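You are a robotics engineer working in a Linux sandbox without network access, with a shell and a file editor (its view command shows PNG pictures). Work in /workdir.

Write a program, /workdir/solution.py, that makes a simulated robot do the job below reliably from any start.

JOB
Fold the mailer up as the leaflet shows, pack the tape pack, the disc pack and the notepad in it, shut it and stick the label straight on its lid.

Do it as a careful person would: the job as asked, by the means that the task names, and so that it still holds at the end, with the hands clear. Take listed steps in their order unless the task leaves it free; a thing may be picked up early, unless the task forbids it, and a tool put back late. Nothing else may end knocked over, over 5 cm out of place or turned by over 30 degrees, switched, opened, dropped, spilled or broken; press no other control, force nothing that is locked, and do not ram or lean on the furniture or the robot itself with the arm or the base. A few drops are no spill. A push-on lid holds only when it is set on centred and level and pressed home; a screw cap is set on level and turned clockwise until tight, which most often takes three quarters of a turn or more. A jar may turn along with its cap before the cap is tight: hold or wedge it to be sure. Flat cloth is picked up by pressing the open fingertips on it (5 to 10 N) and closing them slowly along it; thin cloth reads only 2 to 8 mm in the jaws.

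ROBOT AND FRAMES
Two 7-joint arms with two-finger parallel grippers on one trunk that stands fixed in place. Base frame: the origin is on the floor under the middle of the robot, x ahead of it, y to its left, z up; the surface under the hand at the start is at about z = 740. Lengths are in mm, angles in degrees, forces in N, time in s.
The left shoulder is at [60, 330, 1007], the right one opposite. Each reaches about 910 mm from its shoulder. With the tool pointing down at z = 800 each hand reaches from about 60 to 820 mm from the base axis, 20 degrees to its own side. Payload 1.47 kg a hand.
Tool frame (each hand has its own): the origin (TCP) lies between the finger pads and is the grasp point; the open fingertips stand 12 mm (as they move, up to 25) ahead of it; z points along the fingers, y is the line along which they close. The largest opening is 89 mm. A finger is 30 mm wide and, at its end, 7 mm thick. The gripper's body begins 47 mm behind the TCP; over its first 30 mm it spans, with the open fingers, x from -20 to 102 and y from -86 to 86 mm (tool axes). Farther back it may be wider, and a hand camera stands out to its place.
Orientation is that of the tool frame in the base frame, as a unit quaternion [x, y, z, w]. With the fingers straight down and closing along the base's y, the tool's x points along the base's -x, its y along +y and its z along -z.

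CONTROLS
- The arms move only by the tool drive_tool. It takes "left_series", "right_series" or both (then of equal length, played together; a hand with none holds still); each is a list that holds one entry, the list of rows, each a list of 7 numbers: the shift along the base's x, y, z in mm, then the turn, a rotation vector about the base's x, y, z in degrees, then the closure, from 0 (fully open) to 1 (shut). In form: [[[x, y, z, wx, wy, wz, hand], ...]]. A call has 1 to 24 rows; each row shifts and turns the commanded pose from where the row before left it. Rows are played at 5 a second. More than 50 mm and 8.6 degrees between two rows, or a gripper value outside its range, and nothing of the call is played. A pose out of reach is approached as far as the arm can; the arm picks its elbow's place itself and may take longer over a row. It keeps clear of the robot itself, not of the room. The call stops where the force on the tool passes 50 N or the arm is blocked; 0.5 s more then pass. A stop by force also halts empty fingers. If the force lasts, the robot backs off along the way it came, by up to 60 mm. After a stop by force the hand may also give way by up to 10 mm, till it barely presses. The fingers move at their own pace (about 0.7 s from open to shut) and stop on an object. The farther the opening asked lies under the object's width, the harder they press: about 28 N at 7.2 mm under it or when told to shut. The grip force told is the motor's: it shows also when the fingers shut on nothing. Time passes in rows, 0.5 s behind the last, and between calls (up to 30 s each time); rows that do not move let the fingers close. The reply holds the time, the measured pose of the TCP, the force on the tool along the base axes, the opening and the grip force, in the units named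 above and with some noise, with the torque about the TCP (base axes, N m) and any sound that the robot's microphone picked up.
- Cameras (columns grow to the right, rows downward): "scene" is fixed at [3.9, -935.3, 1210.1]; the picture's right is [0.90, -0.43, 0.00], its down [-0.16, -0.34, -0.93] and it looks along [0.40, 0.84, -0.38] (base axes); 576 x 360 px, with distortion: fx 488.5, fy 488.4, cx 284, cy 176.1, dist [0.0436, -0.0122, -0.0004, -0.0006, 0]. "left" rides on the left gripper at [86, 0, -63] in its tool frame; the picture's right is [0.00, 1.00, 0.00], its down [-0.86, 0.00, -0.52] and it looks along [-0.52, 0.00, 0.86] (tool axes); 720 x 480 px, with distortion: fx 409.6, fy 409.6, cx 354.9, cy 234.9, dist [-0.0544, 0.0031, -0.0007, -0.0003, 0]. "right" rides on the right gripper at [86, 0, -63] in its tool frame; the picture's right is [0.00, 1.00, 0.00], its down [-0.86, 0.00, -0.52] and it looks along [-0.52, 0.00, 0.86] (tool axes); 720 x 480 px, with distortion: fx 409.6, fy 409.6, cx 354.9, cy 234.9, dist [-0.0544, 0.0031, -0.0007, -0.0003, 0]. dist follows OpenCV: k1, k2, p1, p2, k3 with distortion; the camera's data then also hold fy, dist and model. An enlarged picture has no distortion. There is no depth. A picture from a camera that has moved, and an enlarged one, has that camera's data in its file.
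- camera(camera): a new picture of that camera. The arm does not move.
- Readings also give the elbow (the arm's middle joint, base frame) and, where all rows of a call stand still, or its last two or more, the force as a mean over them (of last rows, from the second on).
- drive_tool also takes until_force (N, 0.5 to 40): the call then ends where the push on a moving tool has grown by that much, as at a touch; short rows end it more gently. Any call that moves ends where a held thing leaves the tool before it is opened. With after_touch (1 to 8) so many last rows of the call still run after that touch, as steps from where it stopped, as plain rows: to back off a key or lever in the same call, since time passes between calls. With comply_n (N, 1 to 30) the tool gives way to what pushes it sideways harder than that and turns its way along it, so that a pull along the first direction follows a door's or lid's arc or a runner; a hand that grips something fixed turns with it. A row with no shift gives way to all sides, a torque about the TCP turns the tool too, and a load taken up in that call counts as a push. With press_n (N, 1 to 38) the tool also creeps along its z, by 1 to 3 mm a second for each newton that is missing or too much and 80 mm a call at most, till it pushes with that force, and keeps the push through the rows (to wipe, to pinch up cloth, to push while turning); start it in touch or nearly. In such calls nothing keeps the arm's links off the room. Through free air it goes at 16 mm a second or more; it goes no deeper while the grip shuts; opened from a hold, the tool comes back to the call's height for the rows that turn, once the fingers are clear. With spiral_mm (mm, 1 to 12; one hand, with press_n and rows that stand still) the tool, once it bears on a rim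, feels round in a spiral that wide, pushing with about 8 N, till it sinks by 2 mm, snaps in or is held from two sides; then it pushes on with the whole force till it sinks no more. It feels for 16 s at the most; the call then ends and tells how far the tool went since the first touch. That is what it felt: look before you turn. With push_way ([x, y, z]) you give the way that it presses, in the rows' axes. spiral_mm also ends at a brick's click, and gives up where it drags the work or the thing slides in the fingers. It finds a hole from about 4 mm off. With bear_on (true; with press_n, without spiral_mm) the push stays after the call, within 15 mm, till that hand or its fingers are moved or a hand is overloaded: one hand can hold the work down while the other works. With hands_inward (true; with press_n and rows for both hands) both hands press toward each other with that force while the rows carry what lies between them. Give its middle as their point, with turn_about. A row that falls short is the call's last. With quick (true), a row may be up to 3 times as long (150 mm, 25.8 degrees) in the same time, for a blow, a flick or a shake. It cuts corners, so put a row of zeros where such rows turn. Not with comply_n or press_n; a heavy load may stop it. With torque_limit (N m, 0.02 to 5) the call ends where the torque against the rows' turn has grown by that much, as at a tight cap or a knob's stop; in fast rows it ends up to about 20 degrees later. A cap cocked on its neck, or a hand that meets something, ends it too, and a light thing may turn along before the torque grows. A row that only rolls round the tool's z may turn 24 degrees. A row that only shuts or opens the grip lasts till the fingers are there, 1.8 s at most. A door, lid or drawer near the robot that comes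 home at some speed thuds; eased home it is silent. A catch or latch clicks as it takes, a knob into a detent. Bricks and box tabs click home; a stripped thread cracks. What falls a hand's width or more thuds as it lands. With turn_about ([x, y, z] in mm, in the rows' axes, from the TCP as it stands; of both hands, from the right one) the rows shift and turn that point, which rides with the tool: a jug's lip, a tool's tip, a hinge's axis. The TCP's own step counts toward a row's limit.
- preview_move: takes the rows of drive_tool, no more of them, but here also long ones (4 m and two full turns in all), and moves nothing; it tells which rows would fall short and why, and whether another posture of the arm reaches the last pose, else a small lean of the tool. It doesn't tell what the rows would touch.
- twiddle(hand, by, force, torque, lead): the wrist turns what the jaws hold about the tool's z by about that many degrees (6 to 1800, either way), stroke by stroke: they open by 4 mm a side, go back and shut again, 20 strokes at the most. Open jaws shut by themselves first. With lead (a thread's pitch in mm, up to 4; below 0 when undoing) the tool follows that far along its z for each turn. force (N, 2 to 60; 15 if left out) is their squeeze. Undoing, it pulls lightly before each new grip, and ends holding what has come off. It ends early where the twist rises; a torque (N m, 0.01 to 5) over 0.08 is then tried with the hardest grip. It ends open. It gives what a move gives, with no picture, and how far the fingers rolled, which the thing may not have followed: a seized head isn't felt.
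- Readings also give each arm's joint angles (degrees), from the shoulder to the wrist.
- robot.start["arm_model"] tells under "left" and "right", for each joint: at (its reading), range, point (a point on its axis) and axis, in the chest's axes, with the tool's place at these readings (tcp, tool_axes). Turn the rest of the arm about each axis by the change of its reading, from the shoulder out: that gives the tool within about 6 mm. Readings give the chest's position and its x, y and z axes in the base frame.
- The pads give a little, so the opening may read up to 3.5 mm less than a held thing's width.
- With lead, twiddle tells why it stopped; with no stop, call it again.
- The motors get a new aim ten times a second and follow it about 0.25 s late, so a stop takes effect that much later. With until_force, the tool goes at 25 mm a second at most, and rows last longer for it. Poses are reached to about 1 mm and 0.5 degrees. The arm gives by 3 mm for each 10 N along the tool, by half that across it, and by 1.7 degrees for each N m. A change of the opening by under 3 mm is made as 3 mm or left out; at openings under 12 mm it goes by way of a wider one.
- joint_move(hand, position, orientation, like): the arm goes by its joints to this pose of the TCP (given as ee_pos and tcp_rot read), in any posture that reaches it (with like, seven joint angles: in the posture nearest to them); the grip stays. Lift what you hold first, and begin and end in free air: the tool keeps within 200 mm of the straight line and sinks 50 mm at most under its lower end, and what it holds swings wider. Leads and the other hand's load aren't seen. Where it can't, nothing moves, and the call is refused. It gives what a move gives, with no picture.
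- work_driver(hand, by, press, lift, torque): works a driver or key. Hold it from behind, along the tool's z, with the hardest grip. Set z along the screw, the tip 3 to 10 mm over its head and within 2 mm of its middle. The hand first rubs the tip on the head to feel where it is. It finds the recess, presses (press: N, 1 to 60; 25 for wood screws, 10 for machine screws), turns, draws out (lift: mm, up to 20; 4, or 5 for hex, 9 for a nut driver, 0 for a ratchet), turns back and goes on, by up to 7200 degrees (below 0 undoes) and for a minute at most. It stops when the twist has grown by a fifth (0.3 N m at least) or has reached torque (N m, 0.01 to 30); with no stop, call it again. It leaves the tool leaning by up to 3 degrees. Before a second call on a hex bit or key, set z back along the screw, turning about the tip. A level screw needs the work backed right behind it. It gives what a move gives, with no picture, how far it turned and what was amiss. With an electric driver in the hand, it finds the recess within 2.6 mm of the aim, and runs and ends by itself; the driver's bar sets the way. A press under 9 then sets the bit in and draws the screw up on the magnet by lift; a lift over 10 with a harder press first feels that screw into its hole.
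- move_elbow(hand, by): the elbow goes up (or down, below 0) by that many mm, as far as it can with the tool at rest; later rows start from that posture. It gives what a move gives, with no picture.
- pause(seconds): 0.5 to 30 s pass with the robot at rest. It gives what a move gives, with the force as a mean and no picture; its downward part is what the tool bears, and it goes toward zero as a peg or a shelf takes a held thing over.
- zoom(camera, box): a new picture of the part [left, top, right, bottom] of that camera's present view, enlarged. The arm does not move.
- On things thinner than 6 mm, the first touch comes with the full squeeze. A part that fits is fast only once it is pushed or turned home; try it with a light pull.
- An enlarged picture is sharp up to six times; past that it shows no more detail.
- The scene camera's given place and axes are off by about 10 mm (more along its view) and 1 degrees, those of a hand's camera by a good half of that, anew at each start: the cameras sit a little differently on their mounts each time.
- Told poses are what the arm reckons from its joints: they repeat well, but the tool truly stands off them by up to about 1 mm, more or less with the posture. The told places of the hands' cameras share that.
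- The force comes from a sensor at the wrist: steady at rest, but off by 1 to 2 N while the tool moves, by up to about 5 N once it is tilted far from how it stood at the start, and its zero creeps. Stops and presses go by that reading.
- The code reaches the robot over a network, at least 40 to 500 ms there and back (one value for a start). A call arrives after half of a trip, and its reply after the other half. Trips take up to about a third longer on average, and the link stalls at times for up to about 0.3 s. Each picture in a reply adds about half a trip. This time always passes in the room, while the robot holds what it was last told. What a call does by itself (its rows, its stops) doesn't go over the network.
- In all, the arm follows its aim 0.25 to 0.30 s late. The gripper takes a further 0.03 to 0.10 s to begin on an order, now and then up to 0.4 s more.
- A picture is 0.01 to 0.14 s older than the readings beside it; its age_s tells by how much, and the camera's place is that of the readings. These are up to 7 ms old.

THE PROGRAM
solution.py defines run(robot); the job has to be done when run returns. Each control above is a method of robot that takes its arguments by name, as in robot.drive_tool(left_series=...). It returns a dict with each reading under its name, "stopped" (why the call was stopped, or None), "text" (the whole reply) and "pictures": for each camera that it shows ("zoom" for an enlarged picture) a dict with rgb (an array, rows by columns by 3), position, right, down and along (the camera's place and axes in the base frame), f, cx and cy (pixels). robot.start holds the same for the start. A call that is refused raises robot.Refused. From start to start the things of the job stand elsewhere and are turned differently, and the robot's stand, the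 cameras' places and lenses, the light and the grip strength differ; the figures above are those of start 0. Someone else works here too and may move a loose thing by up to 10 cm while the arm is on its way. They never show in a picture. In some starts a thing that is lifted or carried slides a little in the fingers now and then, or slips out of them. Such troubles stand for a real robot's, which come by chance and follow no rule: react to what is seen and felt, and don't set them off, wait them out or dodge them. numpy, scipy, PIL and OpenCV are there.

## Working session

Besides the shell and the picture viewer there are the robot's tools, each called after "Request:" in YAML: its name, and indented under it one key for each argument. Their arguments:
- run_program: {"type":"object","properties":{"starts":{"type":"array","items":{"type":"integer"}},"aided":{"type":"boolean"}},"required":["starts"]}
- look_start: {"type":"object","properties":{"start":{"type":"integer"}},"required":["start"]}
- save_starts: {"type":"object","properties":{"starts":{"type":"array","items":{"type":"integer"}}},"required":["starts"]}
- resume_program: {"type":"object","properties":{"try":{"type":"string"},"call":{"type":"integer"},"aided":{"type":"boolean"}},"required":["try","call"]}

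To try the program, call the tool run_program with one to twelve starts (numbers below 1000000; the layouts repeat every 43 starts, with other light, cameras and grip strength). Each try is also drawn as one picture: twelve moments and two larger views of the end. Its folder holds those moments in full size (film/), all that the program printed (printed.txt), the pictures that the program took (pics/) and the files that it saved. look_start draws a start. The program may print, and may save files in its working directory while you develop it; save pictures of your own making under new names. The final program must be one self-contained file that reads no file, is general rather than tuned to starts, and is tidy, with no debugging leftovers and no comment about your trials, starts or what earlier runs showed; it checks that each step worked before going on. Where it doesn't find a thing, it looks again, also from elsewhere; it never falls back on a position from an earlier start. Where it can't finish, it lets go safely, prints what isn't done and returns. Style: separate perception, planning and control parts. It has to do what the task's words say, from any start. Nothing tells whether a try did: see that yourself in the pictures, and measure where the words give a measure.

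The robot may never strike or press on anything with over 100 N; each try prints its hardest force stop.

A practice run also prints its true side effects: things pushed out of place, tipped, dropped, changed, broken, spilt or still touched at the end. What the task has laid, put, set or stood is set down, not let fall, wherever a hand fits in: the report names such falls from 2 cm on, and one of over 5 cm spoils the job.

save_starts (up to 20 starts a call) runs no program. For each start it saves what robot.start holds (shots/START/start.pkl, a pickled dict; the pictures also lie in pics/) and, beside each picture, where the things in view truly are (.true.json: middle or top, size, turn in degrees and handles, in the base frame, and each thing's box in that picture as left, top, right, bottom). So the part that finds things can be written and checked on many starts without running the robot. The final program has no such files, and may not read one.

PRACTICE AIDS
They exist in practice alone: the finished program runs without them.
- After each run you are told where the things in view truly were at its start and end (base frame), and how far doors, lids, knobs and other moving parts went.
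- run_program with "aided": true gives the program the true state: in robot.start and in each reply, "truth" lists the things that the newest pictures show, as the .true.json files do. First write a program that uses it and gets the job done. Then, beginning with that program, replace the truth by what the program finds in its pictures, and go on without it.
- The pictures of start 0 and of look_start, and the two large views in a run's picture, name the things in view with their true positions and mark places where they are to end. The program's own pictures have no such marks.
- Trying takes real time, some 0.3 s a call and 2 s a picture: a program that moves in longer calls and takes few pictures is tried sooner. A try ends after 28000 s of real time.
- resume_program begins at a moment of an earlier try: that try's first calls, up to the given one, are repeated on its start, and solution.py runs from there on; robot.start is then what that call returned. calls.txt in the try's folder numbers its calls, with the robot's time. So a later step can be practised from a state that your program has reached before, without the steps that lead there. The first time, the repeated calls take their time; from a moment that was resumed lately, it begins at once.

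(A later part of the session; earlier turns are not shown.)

```bash
cd /workdir; wc -l src/*.py; cat src/a_base.py src/b_card.py
```

```text
  144 src/a_base.py
   74 src/b_card.py
  400 src/c_sight.py
  120 src/c_tplan.py
  184 src/d_control.py
  185 src/d_eyes.py
  319 src/e_fold.py
   87 src/f_pack.py
  113 src/g_shut.py
  118 src/h_label.py
   42 src/z_run.py
 1786 total
import re
from collections import namedtuple
from contextlib import suppress
from functools import partial

import cv2
import numpy as np
from scipy.optimize import least_squares
from scipy.spatial.transform import Rotation

# ---------------------------------------------------------------- geometry

LEFT, RIGHT = "left", "right"
SIDE = {LEFT: 1, RIGHT: -1}
OTHER = {LEFT: RIGHT, RIGHT: LEFT}
OPEN = 88.8
POINT_DOWN = Rotation.from_quat([0, 1, 0, 0])
CAMERA_PLACE = np.array([86.0, 0.0, -63.0])
CAMERA_AXES = np.array([[0.0, 1.0, 0.0], [-0.855, 0.0, -0.518], [-0.518, 0.0, 0.855]])
CAMERA_TILT = 31.2


class Failure(Exception):
    """A step did not work and cannot be put right."""


def vec(*values):
    return np.array(values, float)


def sin(degrees):
    return np.sin(np.radians(degrees))


def cos(degrees):
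    return np.cos(np.radians(degrees))


def wrap(degrees, period=360):
    return (degrees + period / 2) % period - period / 2


def spin(axis, degrees):
    return Rotation.from_rotvec(np.asarray(axis, float) * degrees, degrees=True)


def about_z(degrees):
    return spin((0, 0, 1), degrees)


def steps(first, last, step):
    """Evenly spaced values from first to last, at most step apart."""
    return np.linspace(first, last, int(np.ceil(abs(last - first) / step)) + 1)


def reach(opening):
    """How far the fingertips stand ahead of the TCP at this opening."""
    return float(np.interp(opening, [0, 8.4, 22, 33, 44, 56, 67, 78, OPEN],
                           [24.7, 25.5, 25.5, 25.1, 24.1, 22.3, 19.8, 16.6, 12.5]))


class Pose:
    """A hand's pose in the base frame.

    tip lies midway between the fingertips, heading is the side that the camera stands out to,
    and lean is a level vector: the way the wrist leans off the vertical, in degrees.
    """

    def __init__(self, tip, heading, lean=(0, 0), opening=0.0):
        self.tip = np.array(tip, float)
        self.heading = float(heading)
        self.lean = np.array(lean, float)
        self.opening = float(opening)

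    @classmethod
    def of_tool(cls, tcp, rotation, opening, near):
        """The pose of a tool frame, with its heading within half a turn of near."""
        back = -rotation.apply([0, 0, 1])
        level = max(np.hypot(back[0], back[1]), 1e-9)
        lean = back[:2] / level * np.degrees(np.arctan2(level, back[2]))
        camera = (spin((-lean[1], lean[0], 0), 1).inv() * rotation).apply([1, 0, 0])
        heading = near + wrap(np.degrees(np.arctan2(camera[1], camera[0])) - near)
        return cls(tcp - back * reach(opening), heading, lean, opening)

    @property
    def rotation(self):
        return spin((-self.lean[1], self.lean[0], 0), 1) * about_z(self.heading + 180) * POINT_DOWN

    @property
    def tcp(self):
        return self.tip - self.rotation.apply([0, 0, reach(self.opening)])

    def but(self, **changes):
        return Pose(**{**vars(self), **changes})

    def shifted(self, *shift):
        return self.but(tip=self.tip + np.ravel(shift))

    def backed(self, distance):
        return self.shifted(self.rotation.apply([0, 0, -distance]))

    def turned(self, point, turn):
        """This pose carried round a point by a rotation."""
        heading = self.heading + turn.as_rotvec(degrees=True)[2]
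        return Pose.of_tool(point + turn.apply(self.tcp - point), turn * self.rotation, self.opening, heading)

    def apart(self, other):
        """How far two poses differ, with a degree counted as two millimetres."""
        return np.linalg.norm(self.tip - other.tip) + 2 * np.degrees((self.rotation * other.rotation.inv()).magnitude())

    def towards(self, other, part):
        return Pose(*(mine + (theirs - mine) * part
                      for mine, theirs in zip(vars(self).values(), vars(other).values())))


class Frame:
    """A level frame: an origin and the heading of its x axis."""

    def __init__(self, origin, heading):
        self.origin = np.array(origin, float)
        self.heading = float(heading)

    def way(self, *local):
        return about_z(self.heading).apply(np.ravel(local))

    def point(self, *local):
        return self.origin + self.way(*local)

    def local(self, points):
        return about_z(-self.heading).apply(np.asarray(points, float) - self.origin)

    def pose(self, hand, tip, turn, lean=(0, 0), opening=0.0):
        """A hand's pose given in this frame.

        At turn 0 the camera stands out toward -x, at 90 toward the other arm, at 180 toward +x
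        and at 270 toward the hand's own side, which is the range that its wrist can roll through.
        """
        return Pose(self.point(tip), self.heading + 180 + SIDE[hand] * turn, self.way(*lean, 0)[:2], opening)

    def pad_pose(self, hand, point, facing, turn, lean=(0, 0), opening=OPEN):
        """A pose with the tip of one pad at a point: the pad whose face looks along facing."""
        pose = self.pose(hand, point, turn, lean, opening)
        across = pose.rotation.apply([0, 1, 0])
        return pose.shifted(across * np.sign(across @ self.way(facing)) * opening / 2)


# ---------------------------------------------------------------- the mailer's shape
# Its frame lies on the table under the middle of the base, with x toward the lid and y to the left.

TABLE = 740.0
CARD = 3.0
HALF_DEPTH, HALF_WIDTH, WALL = 61.5, 103.2, 73.0
LID, FLAP, SIDE_PANEL = 119.5, 65.0, 150.0


def mirrored(half):
    return half + [(x, -y) for x, y in reversed(half)]


def make_panels():
    """For each panel: its parent, a point on its crease, the crease's axis and its flat outline."""
    panels = {
        "base": (None, (0, 0), (0, 0), mirrored([(-61.5, 103.2), (61.5, 103.2)])),
        "front": ("base", (-61.5, 0), (0, 1),
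                  mirrored([(-61.5, 100), (-134.5, 100), (-134.5, 11), (-127, 8), (-123.5, 0)])),
        "back": ("base", (61.5, 0), (0, -1), mirrored([(61.5, 100), (134.7, 100)])),
        "lid": ("back", (134.7, 0), (0, -1), mirrored([(134.7, 92), (254, 92)])),
        "flap": ("lid", (254, 0), (0, -1), mirrored([(254, 86.5), (299, 86.5), (313, 81), (319, 66.5)])),
    }
    ear = [(64.5, 100), (64.5, 152), (68.5, 156), (116, 156), (129.5, 131), (132, 100)]
    wing = [(136.5, 92), (137, 100), (140.5, 110), (146, 120), (154, 130), (165, 140), (186.5, 155), (223, 155), (246, 92)]
    for name, side in SIDE.items():
        for part, parent, crease, outline in (
                ("front ear", "front", 100, [(-x, y) for x, y in ear]),
                ("back ear", "back", 100, ear),
                ("wing", "lid", 92, wing),
                ("outer", "base", 103.2, [(-62.5, 103.2), (-62.5, 176.2), (62.5, 176.2), (62.5, 103.2)]),
                ("top", f"{name} outer", 176.2, [(-58.5, 176.2), (-58.5, 183.1), (58.5, 183.1), (58.5, 176.2)]),
                ("inner", f"{name} top", 183.1, [(-58.5, 183.1), (-55.5, 253), (55.5, 253), (58.5, 183.1)])):
            panels[f"{name} {part}"] = (parent, (0, side * crease), (side, 0), [(x, side * y) for x, y in outline])
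    return panels


PANELS = make_panels()


def placements(folds):
    """For each panel the rotation matrix and shift that take it from flat to the given fold angles."""
    placed = {None: (np.eye(3), np.zeros(3))}
    for name, (parent, crease, axis, _) in PANELS.items():
        turn, shift = placed[parent]
        fold = cv2.Rodrigues(vec(*axis, 0) * np.radians(folds.get(name, 0)))[0]
        pivot = vec(*crease, CARD / 2)
        placed[name] = turn @ fold, shift + turn @ (pivot - fold @ pivot)
    return placed


# ---------------------------------------------------------------- the goods and the label
# Each is known by its size and by a sketch of its print: discs (x, y, radius) and bars (x from, to, y from, to).

Thing = namedtuple("Thing", "name size ground marks")
PAPER = (255, 250, 230)
NOTEPAD = Thing("notepad", (75, 52, 17), PAPER, [((245, 85, 75), -18, 0, 14), ((175, 195, 150), 3, 33, -3, 4)])
DISC_PACK = Thing("disc pack", (90, 50, 16), (70, 120, 70),
                  [((250, 200, 110), x, 7, 8) for x in (-27, -9, 9, 27)] + [((160, 190, 150), -35, 35, -16, -10)])
TAPE_PACK = Thing("tape pack", (110, 45, 17), (255, 195, 185),
                  [((215, 45, 35), -35, 5, 14), ((75, 115, 75), 0, 5, 14), ((250, 190, 90), 35, 5, 14),
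                   ((215, 140, 135), -45, 45, -19, -13)] + [(PAPER, x, 5, 9) for x in (-35, 0, 35)])
LABEL = Thing("label", (100, 92, 0), (250, 250, 250),
              [((250, 185, 175), -41, 38, 30, 37), ((140, 135, 130), -34, 34, -35, -20)]
              + [((200, 195, 190), -41, end, y, y + 7) for y, end in ((13, 40), (2, 22), (-9, 17))])
GOODS = (NOTEPAD, DISC_PACK, TAPE_PACK)
MAT, FEEDER = 8.0, 75.0


def top_of(thing, place, floor):
    """The middle of a thing's top when it lies at a place on a floor this high over the table."""
    return vec(*place[:2], TABLE + floor + thing.size[2])
```

```bash
cd /workdir; cat src/g_shut.py src/z_run.py
```

```text
# ---------------------------------------------------------------- control: shutting the lid

class Closer(Work):
    """Creases the lid's flap and wings and tucks them into the tray."""

    HINGE_Z = WALL + CARD / 2

    def flap_grip(self, angle, opening=0.0):
        """The pose of the left hand on the flap when that is folded by this angle."""
        upright = self.box.pose(LEFT, (HALF_DEPTH, 64, 228), 270, (0, 66), opening)
        return upright.turned(self.box.point(HALF_DEPTH, 0, self.HINGE_Z + LID), spin(self.box.way(0, -1, 0), angle))

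    def crease_flap(self, top=105, rest=50):
        arms, ready = self.arms, self.flap_grip(0, 60)
        arms.move(LEFT, ready.backed(60).shifted(self.box.way(-120, 60, 0)), ready.backed(60))
        arms.move(LEFT, ready, self.flap_grip(0), self.flap_grip(0), speed=80)
        self.must_hold(LEFT, "lid's flap")
        arms.move(LEFT, *map(self.flap_grip, steps(0, top, 6)), speed=80)
        arms.move(LEFT, *map(self.flap_grip, steps(top, rest, 6)), speed=80)
        arms.move(LEFT, self.flap_grip(rest, 50), speed=40)
        arms.move(LEFT, arms.aim[LEFT].backed(110))
        self.folded({"flap": rest})

    def wing_push(self, hand, angle):
        """The shut fingers on the outside of a wing that is folded by this angle."""
        side, radius = SIDE[hand], 40
        x = HALF_DEPTH - radius * sin(angle) + np.interp(angle, (0, 90, 150), (14, 0, -6))
        y = 92 + radius * cos(angle) + 10 * sin(angle)
        return self.box.pose(hand, (x, side * y, 116), 270, (np.interp(angle, (30, 140), (0, -28)), side * 52))

    def crease_wing(self, hand, top=163):
        arms = self.arms
        start = self.wing_push(hand, 0).shifted(self.box.way(16, 0, 0))
        arms.move(hand, start.backed(70), start)
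        arms.move(hand, *[self.wing_push(hand, angle) for angle in steps(0, top, 8)], speed=70)
        arms.wait(8)
        arms.move(hand, *[self.wing_push(hand, angle) for angle in steps(top, 70, 10)], speed=70)
        arms.move(hand, arms.aim[hand].backed(70))
        self.folded({f"{hand} wing": 93})

    def on_lid(self, lid):
        """The point on the lid's outside that the rear finger bears on."""
        radius = LID - 62
        return vec(HALF_DEPTH - radius * sin(lid) + 2 * cos(lid), 0, self.HINGE_Z + radius * cos(lid) + 2 * sin(lid))

    def on_flap(self, lid, flap):
        """The point on the flap's outside that the front finger bears on."""
        edge = vec(HALF_DEPTH - LID * sin(lid), 0, self.HINGE_Z + LID * cos(lid))
        return edge + 46 * vec(-sin(lid + flap), 0, cos(lid + flap)) + 2 * vec(cos(lid + flap), 0, sin(lid + flap))

    def cage(self, lid, flap=122):
        """The right hand astride lid and flap, which keeps the flap folded well under."""
        front, rear = self.on_flap(lid, flap), self.on_lid(lid)
        span = rear - front
        lean = np.degrees(np.arctan2(-span[2], span[0]))
        return self.box.pose(RIGHT, (front + rear) / 2, 270, (lean, 0), np.linalg.norm(span))

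    def tuck_path(self):
        """The right hand's way in three legs: fold the flap under, bring it into the tray, lay the lid down."""
        box, last = self.box, self.cage(62)
        lean = box.local(box.origin + vec(*last.lean, 0))[0]
        fold = [box.pad_pose(RIGHT, self.on_flap(max(flap - 70, 0) / 8, flap), (1, 0, 0), 270, (22, 0), 62)
                for flap in steps(30, 112, 8)]
        lower = [self.cage(lid) for lid in steps(12, 62, 4)]
        lay = [box.pad_pose(RIGHT, self.on_lid(lid), (-1, 0, 0), 270, (np.interp(lid, (62, 76), (lean, 0)), 0),
                            np.interp(lid, (62, 76), (last.opening, 68))) for lid in steps(62, 90, 3)]
        return fold, lower, lay

    def crease_flap_and_wings(self):
        arms = self.arms
        self.check_tray()
        arms.travel(LEFT, self.box.pose(LEFT, (-60, 240, 240), 270))
        self.take_wall(RIGHT)
        if not self.folds.get("flap"):
            self.crease_flap()
        self.crease_wing(LEFT)
        self.leave_wall(RIGHT)
        arms.travel(RIGHT, self.box.pose(RIGHT, (-60, -240, 240), 270))
        self.take_wall(LEFT)
        self.crease_wing(RIGHT)
        self.leave_wall(LEFT)
        arms.park(LEFT)
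        self.eyes.check_mailer(RIGHT, ("lid", "flap"))

    def tuck_in(self):
        self.crease_flap_and_wings()
        arms = self.arms
        fold, lower, lay = self.tuck_path()
        arms.travel(RIGHT, fold[0].shifted(0, 0, 40))
        arms.move(RIGHT, *fold, speed=60)
        arms.move(RIGHT, *lower, *lay, speed=50)
        arms.move(RIGHT, arms.aim[RIGHT].shifted(0, 0, 50).but(opening=80), speed=60)
        self.folded({"lid": 78, "flap": 100})
        self.eyes.check_mailer(RIGHT, ("lid",))
        if self.folds["lid"] < 62:
            raise Failure("the lid's flap did not go into the mailer")

    def shut(self):
        arms = self.arms
        self.insist(self.tuck_in, ("lid", "flap"))
        for force in (12, 16, 20):
            arms.move(RIGHT, self.box.pose(RIGHT, (-40, 0, 130), 180, opening=70))
            arms.move(RIGHT, self.box.pose(RIGHT, (-40, 0, 80), 180, opening=70), speed=30)
            arms.press(RIGHT, [arms.aim[RIGHT]] * 10, (0, 0, -1), force)
            home = arms.aim[RIGHT].tip[2] < TABLE + WALL + CARD
            arms.shift(RIGHT, 0, 0, 40, speed=40)
            self.folded({"lid": 86, "flap": 90})
            self.eyes.check_mailer(RIGHT, ("lid",))
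            if home and self.folds["lid"] > 81:
                self.folded({"lid": 91})
                return
        raise Failure("the lid does not stay shut")


# ---------------------------------------------------------------- the job

TASKS = ("fold the walls up", "fold the ears in", "roll the side walls over", "pack the goods", "shut the lid",
         "stick the label on")


def take_stock(arms, eyes):
    """Look the table over. Returns the site as planning sees it."""
    for hand, side in SIDE.items():
        arms.swing(hand, overlook(hand, vec(490, side * 200, 1280), 180))
    views = eyes.survey()
    for thing in GOODS:
        any(eyes.spot(view, thing, (480, 300), 330, (MAT,)) for view in views[:5])
    label = eyes.spot(views[1], LABEL, (430, -430), 260, (FEEDER,)) or eyes.search(RIGHT, LABEL, (FEEDER,))
    return Site(taken_places(views, Site.FRAME, Site.HALF, Site.PITCH), label)


def job(arms, eyes, site):
    """The steps of each of the tasks."""
    folder, packer, closer, labeller = (kind(arms, eyes, site) for kind in (Folder, Packer, Closer, Labeller))
    return [(folder.take_up_front_wall, folder.stand_up_walls), (folder.fold_right_ears, folder.fold_left_ears),
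            (folder.fold_left_side, folder.fold_right_side), (packer.pack,), (closer.shut,),
            (labeller.lay, labeller.press_on)]


def run(robot):
    arms = Arms(robot)
    eyes = Eyes(arms)
    done = 0
    try:
        for task in job(arms, eyes, take_stock(arms, eyes)):
            for step in task:
                step()
            done += 1
        print("The mailer is folded, packed, shut and labelled.")
    except (Failure, robot.Refused) as trouble:
        for hand in SIDE:
            with suppress(Failure, robot.Refused):
                arms.let_go(hand)
        print(f"Stopped, since {trouble}. Not done: {', '.join(TASKS[done:])}.")
```

```bash
cd /workdir; cat src/d_control.py src/d_eyes.py
```

```text
# ---------------------------------------------------------------- control: the arms

class Arms:
    """Moves the two hands through poses and keeps track of what they were last told."""

    ROW_TIME = 0.2
    ROWS_A_CALL = 24
    UNLOADED = 2.5
    GIVE = 0.6
    HAND_LEVEL = (-28, 55, -52, 125, 65, 128, -97)
    CLEAR = TABLE + 310

    def __init__(self, robot):
        self.robot = robot
        self.reading = robot.start
        self.bearing = {}
        self.unplayed = {}
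        self.clicks = 0
        self.aim = {hand: Pose((0, 0, 0), 180, opening=OPEN) for hand in SIDE}
        for hand in SIDE:
            self.aim[hand] = self.measured(hand)

    def call(self, control, **arguments):
        reply = getattr(self.robot, control)(**arguments)
        if "left_ee_pos" in reply:
            self.reading = reply
        self.clicks += sum(line.count("click") for line in reply["text"].splitlines() if "heard" in line)
        return reply

    def measured(self, hand):
        aim = self.aim[hand]
        return Pose.of_tool(np.array(self.reading[hand + "_ee_pos"]),
                            Rotation.from_quat(self.reading[hand + "_tcp_rot"]), aim.opening, aim.heading)

    def force(self, hand):
        return np.array(self.reading[hand + "_wrist_force"])

    def width(self, hand):
        return self.reading[hand + "_grip_width"]

    def holds(self, hand):
        """Whether something keeps the fingers from shutting as far as they were told."""
        return self.width(hand) > self.aim[hand].opening + 1.2

    def rows(self, paths, speed):
        """The poses that each hand passes through, row by row."""
        now = {hand: self.aim[hand] for hand in paths}
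        series = {hand: [] for hand in paths}
        for index in range(max(map(len, paths.values()))):
            goal = {hand: path[min(index, len(path) - 1)] for hand, path in paths.items()}
            count = 1
            for hand in paths:
                a, b = now[hand], goal[hand]
                turn = abs(b.heading - a.heading) + np.linalg.norm(b.lean - a.lean)
                length = np.linalg.norm(b.tip - a.tip) / (speed * self.ROW_TIME)
                count = max(count, length, turn / 8, abs(b.opening - a.opening) / 25)
            count = int(np.ceil(count - 1e-6))
            for hand in paths:
                series[hand] += [now[hand].towards(goal[hand], (k + 1) / count) for k in range(count)]
            now = goal
        return series

    @staticmethod
    def row(before, after):
        turn = (after.rotation * before.rotation.inv()).as_rotvec(degrees=True)
        closure = np.clip(1 - after.opening / OPEN, 0, 1)
        return [float(value) for value in (*(after.tcp - before.tcp), *turn, closure)]

    def drive(self, paths, speed=180, **options):
        """Play one path for each given hand. Returns why it was stopped, or None."""
        for hand in paths:
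            if np.linalg.norm(self.force(hand)) < self.UNLOADED:
                self.aim[hand] = self.measured(hand)
        series = self.rows(paths, speed)
        for first in range(0, len(next(iter(series.values()))), self.ROWS_A_CALL):
            arguments = {}
            for hand, poses in series.items():
                poses = [self.aim[hand]] + poses[first:first + self.ROWS_A_CALL]
                arguments[hand + "_series"] = [[self.row(a, b) for a, b in zip(poses, poses[1:])]]
                self.aim[hand] = poses[-1]
            reply = self.call("drive_tool", **arguments, **options)
            stopped = reply["stopped"]
            if not stopped and "out of reach" in reply["text"]:
                if any(self.measured(hand).apart(self.aim[hand]) > 8 for hand in series):
                    stopped = "out of reach"
            if stopped or options:
                for hand in series:
                    self.aim[hand] = self.measured(hand)
            if stopped:
                row = re.search(r"in row (\d+)", stopped)
                played = first + int(row.group(1)) - 1 if row else first
                self.unplayed = {hand: poses[min(played, len(poses) - 1):] for hand, poses in series.items()}
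                return stopped
        return None

    def move(self, hand, *poses, speed=180):
        self.move_both({hand: poses}, speed)

    def move_both(self, paths, speed=180):
        """Play the paths to their ends. Card that springs off the pads stops a call, but does no harm."""
        stopped = self.drive(paths, speed)
        for _ in range(4):
            if not stopped or "left the tool" not in stopped:
                break
            stopped = self.drive(self.unplayed, speed)
        if stopped:
            raise Failure("a move was " + stopped)

    def swing(self, hand, pose, rough=None):
        """Go to a pose in free air by the joints, into a posture far from their ends. Returns whether it could."""
        angles = posture(self.robot.start["arm_model"][hand], hand, pose, elbow_up(hand, pose) if rough is None else rough)
        try:
            self.call("joint_move", hand=hand, position=pose.tcp.tolist(), orientation=pose.rotation.as_quat().tolist(),
                      like=angles.tolist())
        except self.robot.Refused:
            return False
        self.aim[hand] = pose.but(opening=self.aim[hand].opening)
        self.aim[hand] = self.measured(hand)
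        return True

    def travel(self, hand, pose):
        """Go to a pose high over everything. Going by the joints undoes the twist that the arm gathers as it works."""
        if self.aim[hand].tip[2] < self.CLEAR - 5:
            self.move(hand, raised(hand, self.aim[hand], self.CLEAR), speed=230)
        high = raised(hand, pose, self.CLEAR)
        if not self.swing(hand, high):
            self.move(hand, high, speed=230)
        if high is not pose or self.aim[hand].opening != pose.opening:
            self.move(hand, pose, speed=230)

    def park(self, hand):
        turn = np.clip(SIDE[hand] * (self.aim[hand].heading - 180), 45, 225)
        self.travel(hand, Frame((450, SIDE[hand] * 420, self.CLEAR), 0).pose(hand, (0, 0, 0), turn, opening=self.aim[hand].opening))

    def raise_elbow(self, hand):
        self.call("move_elbow", hand=hand, by=200)

    def shift(self, hand, *shift, speed=180):
        self.move(hand, self.aim[hand].shifted(*shift), speed=speed)

    def wait(self, seconds):
        self.call("pause", seconds=seconds)

    def jaws(self, hand, opening):
        """Open or shut the fingers with the wrist at rest. Returns the width that they came to."""
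        aim = self.aim[hand]
        after = Pose.of_tool(aim.tcp, aim.rotation, opening, aim.heading)
        self.call("drive_tool", **{hand + "_series": [[self.row(after, after)]]})
        self.aim[hand] = after
        return self.width(hand)

    def touch(self, hand, shift, force=2.0, speed=12):
        """Go along a shift until something is felt. Returns whether it was."""
        return self.drive({hand: [self.aim[hand].shifted(shift)]}, speed, until_force=force) is not None

    def press(self, hand, poses, way, force, speed=20, **options):
        """Go through poses while pushing along way."""
        way = [float(value) for value in np.asarray(way) / np.linalg.norm(way)]
        return self.drive({hand: poses}, speed, press_n=force, push_way=way, **options)

    def bear(self, hand, force, way=(0, 0, -1)):
        """Push, and keep pushing until this hand is moved again."""
        self.press(hand, [self.aim[hand]] * 4, way, force, bear_on=True)
        self.bearing[hand] = np.asarray(way) / np.linalg.norm(way) * force * self.GIVE - (0, 0, 20)

    def ease_off(self, hand):
        """End a push by going back the way it came and up, so that the hand drags nothing along."""
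        self.drive({hand: [self.aim[hand].shifted(-self.bearing.pop(hand))]}, 50)

    def set_down(self, hand):
        """Lower whatever the hand may carry until it rests on something, and open."""
        if self.holds(hand):
            self.touch(hand, (0, 0, TABLE - self.aim[hand].tip[2]), 3, 25)
        self.jaws(hand, min(self.width(hand) + 20, OPEN))

    def let_go(self, hand):
        """End whatever the hand is doing, and take it out of the way."""
        if hand in self.bearing:
            self.ease_off(hand)
        self.set_down(hand)
        if self.aim[hand].tip[2] < self.CLEAR - 5:
            self.drive({hand: [self.aim[hand].backed(80)]}, 60)
        self.park(hand)


# ---------------------------------------------------------------- control: looking

def overlook(hand, point, turn, lean=CAMERA_TILT, heading=0):
    """The pose that puts a hand's camera at a point. With the full lean it looks straight down."""
    heading += 180 + SIDE[hand] * turn
    pose = Pose((0, 0, 0), heading, (-lean * cos(heading), -lean * sin(heading)), OPEN)
    return pose.shifted(point - pose.tcp - pose.rotation.apply(CAMERA_PLACE))


class Eyes:
    """Takes the hand cameras to where they see, and keeps what was last known of the mailer and the things."""

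    SURE, FAIRLY_SURE, LIKELY = 0.55, 0.42, 0.32

    def __init__(self, arms):
        self.arms = arms
        self.mounts = {hand: np.zeros(6) for hand in SIDE}
        self.mailer = None
        self.places = {}

    def view(self, hand, pose=None):
        if pose:
            self.arms.travel(hand, pose)
        picture = self.arms.call("camera", camera=hand)["pictures"][hand]
        return View(picture, hand, self.mounts[hand], self.arms.width(hand))

    def survey(self):
        """Find the blank, and the cameras' true mounts by seeing it from several sides. Returns the pictures."""
        for x in (490, 420, 600):
            views = [self.view(hand, overlook(hand, vec(x, side * 200, 1280), 180)) for hand, side in SIDE.items()]
            blank = find_blank(views)
            if not blank:
                continue
            middle = blank.frame.point(70, 0, 0)
            for hand, side in SIDE.items():
                self.arms.park(OTHER[hand])
                views += [self.view(hand, pose) for pose in (
                    overlook(hand, middle + (0, 0, 440), 180), overlook(hand, middle + (0, 0, 400), 90),
                    overlook(hand, middle + (-190, side * 50, 370), 20, 0))]
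            self.mailer, mounts = fit_outline(views, blank, calibrate=list(SIDE))
            if self.mailer.agreement > 0.8:
                self.mounts = mounts
                for view in views:
                    view.mount = mounts[view.hand]
                return views
        raise Failure("the flat mailer was not found")

    def fit_mailer(self, view, free=(), headings=(0,)):
        """The mailer as a picture shows it: near where it was, or else wherever it has got to."""
        near = fit_outline([view], self.mailer, free)[0]
        if near.agreement > 0.85:
            return near
        moved = fit_outline([view], match_silhouette([view], self.mailer, free, headings), free)[0]
        return max(near, moved, key=lambda mailer: mailer.agreement)

    def check_mailer(self, hand, free=()):
        """Look from a hand's own side, and take over the mailer's place and its free folds. Returns the picture."""
        side = SIDE[hand]
        for place, turn in (((10, side * 200, 400), 270), ((90, side * 190, 420), 245), ((-50, side * 250, 440), 270)):
            box = Frame(self.mailer.frame.origin, np.clip(self.mailer.frame.heading, -10, 10))
            view = self.view(hand, overlook(hand, box.point(place), turn, 0, box.heading))
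            seen = self.fit_mailer(view, free, (0, -25, 25))
            if seen.agreement > 0.6:
                self.mailer = seen
                return view
        raise Failure("the mailer does not have the shape that it should have by now")

    def spot(self, view, thing, near, radius, floors):
        """The frame of a thing's top, if a picture shows it lying on one of the floors near a point."""
        sureness, place = best(find_thing(view, thing, top_of(thing, near, floor), radius) for floor in floors)
        if sureness < self.SURE:
            return None
        self.places[thing.name] = place
        return place

    def glimpse(self, view, thing, frame, leeway, widest):
        """The frame of a print that is seen too aslant or too bent for its edges to be judged, or None."""
        drawn = sketch(thing, 1.5)
        likeness, place = best(match_print(view, turned, drawn, leeway, 1.5) for turned in turns(frame, widest, 0.5))
        return place if likeness > self.LIKELY else None

    def confirm(self, view, thing, floors):
        """The frame of a thing's top, if a close picture shows it on one of the floors where it was last seen."""
        last = self.places[thing.name]
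        sureness, place = best(confirm_thing(view, thing, Frame(top_of(thing, last.origin, floor), last.heading))
                               for floor in floors)
        return place if sureness > self.FAIRLY_SURE else None

    def search(self, hand, thing, floors):
        """Look for a thing from above, first where it was last seen and then all over this hand's side."""
        side = SIDE[hand]
        spots = [(x, side * y) for y in (420, 240, 60) for x in (400, 580)]
        if thing.name in self.places:
            spots.insert(0, self.places[thing.name].origin[:2])
        for x, y in spots:
            view = self.view(hand, overlook(hand, vec(max(x, 330), y - side * 60, TABLE + 400), 90, 20))
            if place := self.spot(view, thing, (x, y), 280, floors):
                return place
        raise Failure(f"the {thing.name} was not found")


class Work:
    """What all steps of the job share."""

    def __init__(self, arms, eyes, site):
        self.arms, self.eyes, self.site = arms, eyes, site

    @property
    def box(self):
        return self.eyes.mailer.frame

    @property
    def folds(self):
        return self.eyes.mailer.folds

    def folded(self, angles):
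        self.folds.update(angles)

    def insist(self, step, free):
        """Do a step. If it fails, let go, see how the mailer and its free folds stand now, and do it again."""
        for _ in range(2):
            try:
                return step()
            except Failure:
                for hand in SIDE:
                    self.arms.let_go(hand)
                self.eyes.check_mailer(LEFT, free)
                self.arms.park(LEFT)
        return step()

    def must_hold(self, hand, part):
        if not self.arms.holds(hand):
            raise Failure(f"the {hand} hand has no hold of the {part}")

    def hover(self, hand, stance, height):
        """Take up a stance over the mailer, and again if this hand's camera shows it to have been moved."""
        for _ in range(3):
            self.arms.move_both({mover: [pose] for mover, pose in stance(height).items()})
            seen = self.eyes.fit_mailer(self.eyes.view(hand), headings=(0, -25, 25))
            if seen.agreement < 0.6:
                raise Failure("the mailer is not where it was")
            if np.linalg.norm(seen.frame.origin - self.box.origin) < 5:
                return
            self.eyes.mailer = seen
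            self.arms.move_both({mover: [self.arms.aim[mover].shifted(0, 0, 20)] for mover in SIDE})
        raise Failure("the mailer does not stay in its place")

    def carry(self, hand, station):
        """Slide the mailer over the table to a station by what a hand holds of it."""
        path = [self.arms.aim[hand]]
        for goal in self.site.route(self.box, station):
            start, grip = self.box, path[-1]
            turn = goal.heading - start.heading
            path += [grip.turned(start.origin, about_z(turn * part)).shifted((goal.origin - start.origin) * part)
                     for part in np.linspace(0, 1, 2 + int(abs(turn) / 3))[1:]]
            self.eyes.mailer.frame = goal
        self.arms.move(hand, *path[1:], speed=70)

    def wall_grip(self, hand, opening=0.0):
        """The pose of a hand on the front end of a side wall, leaning away from the lid."""
        return self.box.pose(hand, (-28, SIDE[hand] * 100, 48), 0, (-22, 0), opening)

    def take_wall(self, hand):
        ready = self.wall_grip(hand, 40)
        self.arms.travel(hand, ready.backed(110))
        self.arms.move(hand, ready.backed(50))
        self.arms.move(hand, ready, self.wall_grip(hand), self.wall_grip(hand), speed=80)
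        self.must_hold(hand, "side wall")

    def leave_wall(self, hand):
        self.arms.move(hand, self.wall_grip(hand, 34), speed=40)
        self.arms.move(hand, self.arms.aim[hand].backed(110))

    def check_tray(self):
        """Look at the folded tray, and slide it back if it has been moved off its station. Returns the picture."""
        view = self.eyes.check_mailer(LEFT, ("lid",))
        if np.linalg.norm(self.box.origin - self.site.place(FOR_PACKING).origin) < 25 and abs(self.box.heading) < 7:
            return view
        self.take_wall(LEFT)
        self.carry(LEFT, FOR_PACKING)
        self.leave_wall(LEFT)
        return self.eyes.check_mailer(LEFT, ("lid",))
```

```bash
cd /workdir; cat src/c_tplan.py; cat src/f_pack.py; cat src/h_label.py
```

```text
# ---------------------------------------------------------------- planning: what an arm reaches

def shoulder(hand):
    return vec(60, SIDE[hand] * 330, 1007)


def in_reach(hand, pose):
    """Whether the wrist is near enough to the shoulder to leave the elbow bent."""
    along = pose.rotation.apply([0, 0, 1])
    flange = pose.tcp - 247 * along - shoulder(hand)
    return np.hypot(flange @ along, np.linalg.norm(np.cross(flange, along)) - 76) < 638


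def raised(hand, pose, height):
    """A pose lifted to a height, and drawn toward the shoulder if it would be out of reach there."""
    if pose.tip[2] >= height:
        return pose
    pose = pose.shifted(0, 0, height - pose.tip[2])
    while not in_reach(hand, pose):
        pose = pose.shifted((shoulder(hand) - pose.tip) * (0.02, 0.02, 0))
    return pose


def elbow_up(hand, pose):
    """Rough joint angles for a hand that points down, with the shoulder untwisted and the elbow over the arm."""
    x, y, _ = pose.tcp - shoulder(hand)
    inward = np.degrees(np.arctan2(-SIDE[hand] * y, x))
    return vec(inward - 10, 0, 10, 110, 0, 75, inward + SIDE[hand] * (pose.heading - 180) - 180)


def posture(model, hand, pose, rough):
    """The joint angles that reach a pose with the shoulder's twist as in some rough ones."""
    def misses(angles):
        turn, shift = np.eye(3), shoulder(hand) * (0, 0, 1)
        for by, axis, point in zip(angles - model["at"], model["axis"], model["point"]):
            step = cv2.Rodrigues(np.radians(by) * np.array(axis))[0]
            turn, shift = turn @ step, shift + turn @ (point - step @ point)
        askew = Rotation.from_matrix(turn @ np.transpose(model["tool_axes"])) * pose.rotation.inv()
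        return np.r_[turn @ model["tcp"] + shift - pose.tcp, 5 * askew.as_rotvec(degrees=True),
                     (angles - rough) * (0.02, 0.02, 0.5, 0.02, 0.02, 0.02, 0.02)]

    return least_squares(misses, rough, max_nfev=20).x


# ---------------------------------------------------------------- planning: where the mailer lies for each step

# A station: the least, best and greatest x, y and heading at which both arms reach their work, and the zones
# (x from, to, y from, to in the mailer's frame) taken up by the card, by fingers at the table, and by a hand's body.
Station = namedtuple("Station", "x y heading card fingers body")
SPREAD_CARD = [(-60, 60, -256, 256), (-85, 0, -100, 100)]
FLAT_CARD = SPREAD_CARD + [(66, 250, -158, 158), (250, 322, -88, 88)]
FOR_WALLS = Station((410, 430, 450), (-200, -100, -10), (0, 0, 8), FLAT_CARD, [], [(-140, 0, -160, 160)])
FOR_RIGHT_EARS = Station((420, 450, 520), (-200, -70, 60), (-8, 0, 4), SPREAD_CARD, [],
                         [(-200, -100, -220, 0), (-100, 50, -280, 0), (50, 200, -296, 0)])
FOR_LEFT_SIDE = Station((420, 450, 510), (-220, -100, 40), (-8, 0, 4), SPREAD_CARD,
                        [(-50, 0, 0, 296), (-80, 150, 0, 205)], [(-110, 0, -160, 0)])
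FOR_RIGHT_SIDE = Station((470, 490, 540), (-160, -20, 130), (-8, 0, 12), [(-60, 60, -256, 0), (-85, 62, -100, 125)], [],
                         [(-100, 30, -420, 0)])
FOR_PACKING = Station((450, 470, 490), (-150, -70, -40), (0, 0, 0), [(-80, 66, -125, 125)], [(-60, 66, 0, 215)],
                      [(-200, 66, -225, 0)])


def zone_points(zones):
    return np.concatenate([rim([(x0, y0), (x1, y0), (x1, y1), (x0, y1)], 12)[:, 0] for x0, x1, y0, y1 in zones])


class Site:
    """The table's front edge, and how far each place is from anything that stands there and from the tall feeder."""

    FRAME, HALF, PITCH = Frame((500, 0, TABLE), 0), 170, 4
    MARGIN = 20

    def __init__(self, taken, label):
        def feeder(front):
            corners = np.array([label.point(x, y, 0) for x, y in ((-58, front), (58, front), (58, 93), (-58, 93))])
            return cv2.fillConvexPoly(np.zeros(taken.shape, np.uint8), self.cells(corners[:, :2]).astype(np.int32), 1) > 0

        along = self.FRAME.origin[0] + self.PITCH * np.arange(-self.HALF, self.HALF + 1)
        floor = taken[self.HALF - 75:self.HALF + 75].mean(0) > 0.6
        self.edge = along[floor & (along < 450)].max(initial=0)
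        taken = taken & (along > self.edge + 16)
        self.from_feeder = signed_distances(feeder(-44)) * self.PITCH
        self.from_any = signed_distances((taken & (self.from_feeder > 50)) | feeder(-21)) * self.PITCH

    def cells(self, points):
        return np.clip(np.round((points - self.FRAME.origin[:2]) / self.PITCH).astype(int) + self.HALF, 0, 2 * self.HALF)

    def crowding(self, distances, zones, places):
        """For each place (x, y, heading), by how much the zones lack their margin there."""
        x, y = zone_points(zones).T
        along, across = cos(places[..., 2:]), sin(places[..., 2:])
        cells = self.cells(np.stack([x * along - y * across, x * across + y * along], -1) + places[..., None, :2])
        return np.maximum(self.MARGIN - distances[cells[..., 1], cells[..., 0]].min(-1), 0)

    def place(self, station):
        """The mailer's frame for a station."""
        ranges = station.x, station.y, station.heading
        places = np.stack(np.meshgrid(*[np.arange(least, most + 1, step) for (least, _, most), step
                                        in zip(ranges, (10, 5, 4))]), -1).reshape(-1, 3)
        cost = (self.crowding(self.from_any, station.card + station.fingers, places) ** 2
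                + self.crowding(self.from_feeder, station.body, places) ** 2
                + np.maximum(self.edge + HALF_DEPTH + 10 - places[:, 0], 0)
                + abs(places - [best for _, best, _ in ranges]) @ (0.3, 0.1, 3))
        x, y, heading = places[cost.argmin()]
        return Frame((x, y, TABLE), heading)

    def route(self, start, station):
        """Two frames that take the mailer to a station with its card clear of what stands around."""
        goal = self.place(station)
        first, last = (vec(*frame.origin[:2], frame.heading) for frame in (start, goal))
        detours = np.stack(np.meshgrid(*[np.arange(-80, 81, 20)] * 2, vec(-0.5, 0, 0.5) * (last - first)[2]), -1)
        detours = detours.reshape(-1, 3)
        middles = (first + last) / 2 + detours
        parts = np.linspace(0, 1, 7)[1:, None, None]
        ways = np.concatenate([first + (middles - first) * parts, middles + (last - middles) * parts])
        cost = (self.crowding(self.from_any, station.card, ways) ** 2).mean(0) + abs(detours) @ (0.3, 0.3, 0.3)
        x, y, heading = middles[cost.argmin()]
        return Frame((x, y, TABLE), heading), goal


# ---------------------------------------------------------------- control: packing

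class Packer(Work):
    """Stacks the goods in the middle of the mailer, clear of where its wings and flap go in."""

    TIP_HEIGHT, SQUEEZE = 5.5, 4.0
    FLOORS = (MAT, 0)

    @staticmethod
    def lean(thing):
        return 0 if thing is TAPE_PACK else 10

    def seat(self, thing, floor):
        """The pose in which the left hand sets a thing down on this height, and where it comes down from."""
        z = floor + self.TIP_HEIGHT
        if thing is TAPE_PACK:
            seat = self.box.pose(LEFT, (-16, 0, z), 90)
            return seat, seat.shifted(self.box.way(-16, 0, 55))
        seat = self.box.pose(LEFT, (4, 0, z), 0, (-self.lean(thing), 0))
        return seat, seat.shifted(self.box.way(-8, 0, 90 - z))

    def astride(self, thing, place):
        """The pose of the open left hand that grips a thing across its width when it shuts."""
        _, width, height = thing.size
        heading, lean = 315 + wrap(place.heading - 315, 180), self.lean(thing)
        grip = Pose(place.point(0, 0, self.TIP_HEIGHT - height), heading, (lean * cos(heading), lean * sin(heading)), width)
        return Pose.of_tool(grip.tcp, grip.rotation, width + 24, heading)

    def pick(self, thing):
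        """Returns whether the thing is in the left hand. It may be moved at any time, so the hand keeps looking."""
        arms, eyes, width = self.arms, self.eyes, thing.size[1]
        place = eyes.places.get(thing.name) or eyes.search(LEFT, thing, self.FLOORS)
        view = eyes.view(LEFT, self.astride(thing, place).backed(170))
        place = eyes.spot(view, thing, place.origin, 130, self.FLOORS) or eyes.search(LEFT, thing, self.FLOORS)
        arms.move(LEFT, raised(LEFT, self.astride(thing, place), TABLE + 130), self.astride(thing, place).shifted(0, 0, 35))
        place = eyes.confirm(eyes.view(LEFT), thing, self.FLOORS)
        if not place:
            return False
        wide = self.astride(thing, place)
        arms.move(LEFT, wide.shifted(0, 0, 20), speed=70)
        if arms.touch(LEFT, wide.tip - arms.aim[LEFT].tip, 4, 25):
            return False
        if abs(arms.jaws(LEFT, width - self.SQUEEZE) - width) > 3.5 or not arms.holds(LEFT):
            return False
        arms.shift(LEFT, 0, 0, 30, speed=70)
        return arms.holds(LEFT)

    def put(self, thing, floor):
        """Returns whether the thing was still in the hand when it was set down."""
        arms, width = self.arms, thing.size[1]
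        seat, above = (pose.but(opening=width - self.SQUEEZE) for pose in self.seat(thing, floor))
        outside, beside = (above.but(tip=self.box.point(x, y, 115)) for x, y in ((-60, 280), (-45, 100)))
        for leg, speed in (([raised(LEFT, arms.aim[LEFT], TABLE + 115), outside, beside, above.shifted(0, 0, 20)], 150),
                           ([above, seat.shifted(0, 0, 8)], 80)):
            if arms.drive({LEFT: leg}, speed) or not arms.holds(LEFT):
                return False
        arms.touch(LEFT, (0, 0, -14), 2.5)
        arms.jaws(LEFT, width + 10)
        arms.move(LEFT, arms.aim[LEFT].shifted(0, 0, 16), above.but(opening=width + 10), speed=90)
        arms.move(LEFT, beside.but(opening=width + 10))
        return True

    def lies_inside(self, thing, floor):
        view = self.check_tray()
        return self.eyes.spot(view, thing, self.box.origin, 70, (floor,))

    def pack_thing(self, thing, floor):
        arms = self.arms
        for _ in range(5):
            picked = self.pick(thing)
            if not (picked and self.put(thing, floor)):
                arms.set_down(LEFT)
                arms.shift(LEFT, 0, 0, 60)
            if picked:
                self.eyes.places[thing.name] = Frame(arms.aim[LEFT].tip, 0)
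                if self.lies_inside(thing, floor):
                    return
                self.eyes.search(LEFT, thing, self.FLOORS)
        raise Failure(f"the {thing.name} could not be packed")

    def pack(self):
        floor = CARD
        for thing in GOODS:
            self.pack_thing(thing, floor)
            floor += thing.size[2]


# ---------------------------------------------------------------- control: the label

class Labeller(Work):
    """Peels the label off its feeder by a corner and lays it on the lid.

    A label's frame here has x toward the top of its print.
    """

    LID_TOP, HIGH = 75, TABLE + 430
    slant = 78

    def grip(self, label, opening=0.0):
        """The right hand, lying level and slanted against the label's x, on its overhanging right corner."""
        return label.pose(RIGHT, (-45, -35, 1.5), 270 - self.slant, vec(cos(self.slant), sin(self.slant)) * -87, opening)

    def find(self):
        """The label's frame on its feeder, as seen from close above."""
        eyes = self.eyes
        place = eyes.places[LABEL.name]
        for _ in range(3):
            view = eyes.view(RIGHT, overlook(RIGHT, place.point(42, 90, 220), 270 - self.slant, 0, place.heading + 90))
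            if seen := eyes.spot(view, LABEL, place.origin, 40, (FEEDER,)):
                return Frame(seen.origin, seen.heading + 90)
            place = eyes.search(RIGHT, LABEL, (FEEDER,))
        raise Failure("the label was not found")

    def approach(self):
        """Bring the level hand before the label, and again if that is moved meanwhile. Returns the label's frame."""
        arms, eyes, before = self.arms, self.eyes, None
        for _ in range(3):
            label = self.find()
            self.slant = np.interp(wrap(label.heading), (10, 30), (78, 70))
            ready = self.grip(label, 18).backed(25)
            arms.move(RIGHT, raised(RIGHT, arms.aim[RIGHT].but(opening=18), self.HIGH))
            if not arms.swing(RIGHT, ready.shifted(0, 0, 170), arms.HAND_LEVEL):
                arms.move(RIGHT, ready.shifted(0, 0, 170))
            arms.move(RIGHT, ready.shifted(label.way(20, 0, 70)))
            unmoved = before and np.linalg.norm(before.origin - label.origin) < 5
            if unmoved or eyes.glimpse(eyes.view(RIGHT), LABEL, eyes.places[LABEL.name], 14, 1):
                arms.move(RIGHT, ready.shifted(0, 0, 40), ready)
                return label
            before = label
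            self.withdraw()
        raise Failure("the label does not stay in its place")

    def withdraw(self):
        """Take the level hand up and point it down again."""
        self.arms.move(RIGHT, raised(RIGHT, self.arms.aim[RIGHT], TABLE + 240))
        self.arms.swing(RIGHT, Frame((450, -420, self.HIGH), 0).pose(RIGHT, (0, 0, 0), 270 - self.slant))

    def peel(self):
        arms, label = self.arms, self.approach()
        grip = self.grip(label)
        arms.move(RIGHT, self.grip(label, 18), speed=40)
        arms.move(RIGHT, grip, grip, grip)
        path = []
        for z in steps(2, 70, 2):
            ahead = z * z / 60 if z < 20 else 6.7 + 0.6 * (z - 20)
            path.append(grip.shifted(label.way(0.9 * ahead, 0.4 * ahead, z)))
        arms.move(RIGHT, *path, speed=20)
        arms.shift(RIGHT, 0, 0, 30, speed=50)

    @property
    def goal(self):
        return Frame(self.box.point(0, -20, self.LID_TOP), self.box.heading)

    def laying(self, goal, height):
        """The right hand at this height over the lid, such that the drooping label unrolls onto a goal."""
        grip, slack = self.grip(goal), (height / 52) ** 2
        dip = spin(goal.way(-0.7, 0.7, 0), np.interp(height, (13, 50), (15, 0)))
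        return grip.turned(grip.tip, dip).shifted(goal.way(11 * slack, 8 * slack, height))

    def fetch(self):
        """Bring the label over the lid. Returns the goal to aim at, which allows for how it hangs in the fingers."""
        arms, eyes, goal = self.arms, self.eyes, self.goal
        flat = Frame(goal.point(4, 8, 110), goal.heading)
        for _ in range(3):
            self.peel()
            arms.move(RIGHT, self.grip(flat), speed=100)
            view = eyes.view(LEFT, overlook(LEFT, flat.point(0, 22, 220), 90, 25, goal.heading))
            if seen := find_drooping(view, flat, LABEL.size[1::-1], flat.point(-38, -38, 0)):
                aim = Frame(goal.origin, goal.heading - (seen.heading - flat.heading))
                return Frame(aim.point(-flat.local(seen.origin)), aim.heading)
            arms.park(LEFT)
            self.withdraw()
        raise Failure("the label did not come off its feeder")

    def dabber(self, x, y, height):
        return self.goal.pose(LEFT, (x, y, height), 225, (6, 6))

    def lay(self):
        """Lay the label down, and hold it there while the right hand draws its finger out from under the glue."""
        arms, aim = self.arms, self.fetch()
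        arms.move(RIGHT, self.laying(aim, 90), speed=50)
        arms.move(RIGHT, *[self.laying(aim, height) for height in steps(90, 13, 4)], speed=25)
        arms.move(LEFT, self.dabber(28, 42, 92), self.dabber(8, 12, 12))
        arms.touch(LEFT, (0, 0, -20))
        arms.bear(LEFT, 16)
        arms.move(RIGHT, arms.aim[RIGHT].but(opening=14).shifted(0, 0, 7), speed=25)
        arms.shift(RIGHT, aim.way(-29, -29, 0), speed=20)
        arms.ease_off(LEFT)
        arms.move(RIGHT, arms.aim[RIGHT].backed(30).shifted(0, 0, 40), arms.aim[RIGHT].shifted(aim.way(0, -150, 100)))
        self.withdraw()

    def press_on(self):
        for x, y in ((0, -32), (-32, -32), (-32, 0), (-32, 32), (0, 32), (32, 32), (32, 0), (32, -32)):
            self.arms.move(LEFT, self.dabber(x, y, 22), self.dabber(x, y, 8), speed=120)
            self.arms.touch(LEFT, (0, 0, -16), 5, 25)
            self.arms.move(LEFT, self.dabber(x, y, 22), speed=120)
        view = self.eyes.view(LEFT, overlook(LEFT, self.goal.point(0, 0, 260), 180, CAMERA_TILT, self.box.heading))
        self.arms.park(LEFT)
        label = self.eyes.spot(view, LABEL, self.goal.origin, 60, (self.LID_TOP,))
        if not label:
            raise Failure("the label is not to be seen on the lid")
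        if abs(wrap(label.heading + 90 - self.box.heading)) > 5:
            raise Failure("the label sticks askew")
```

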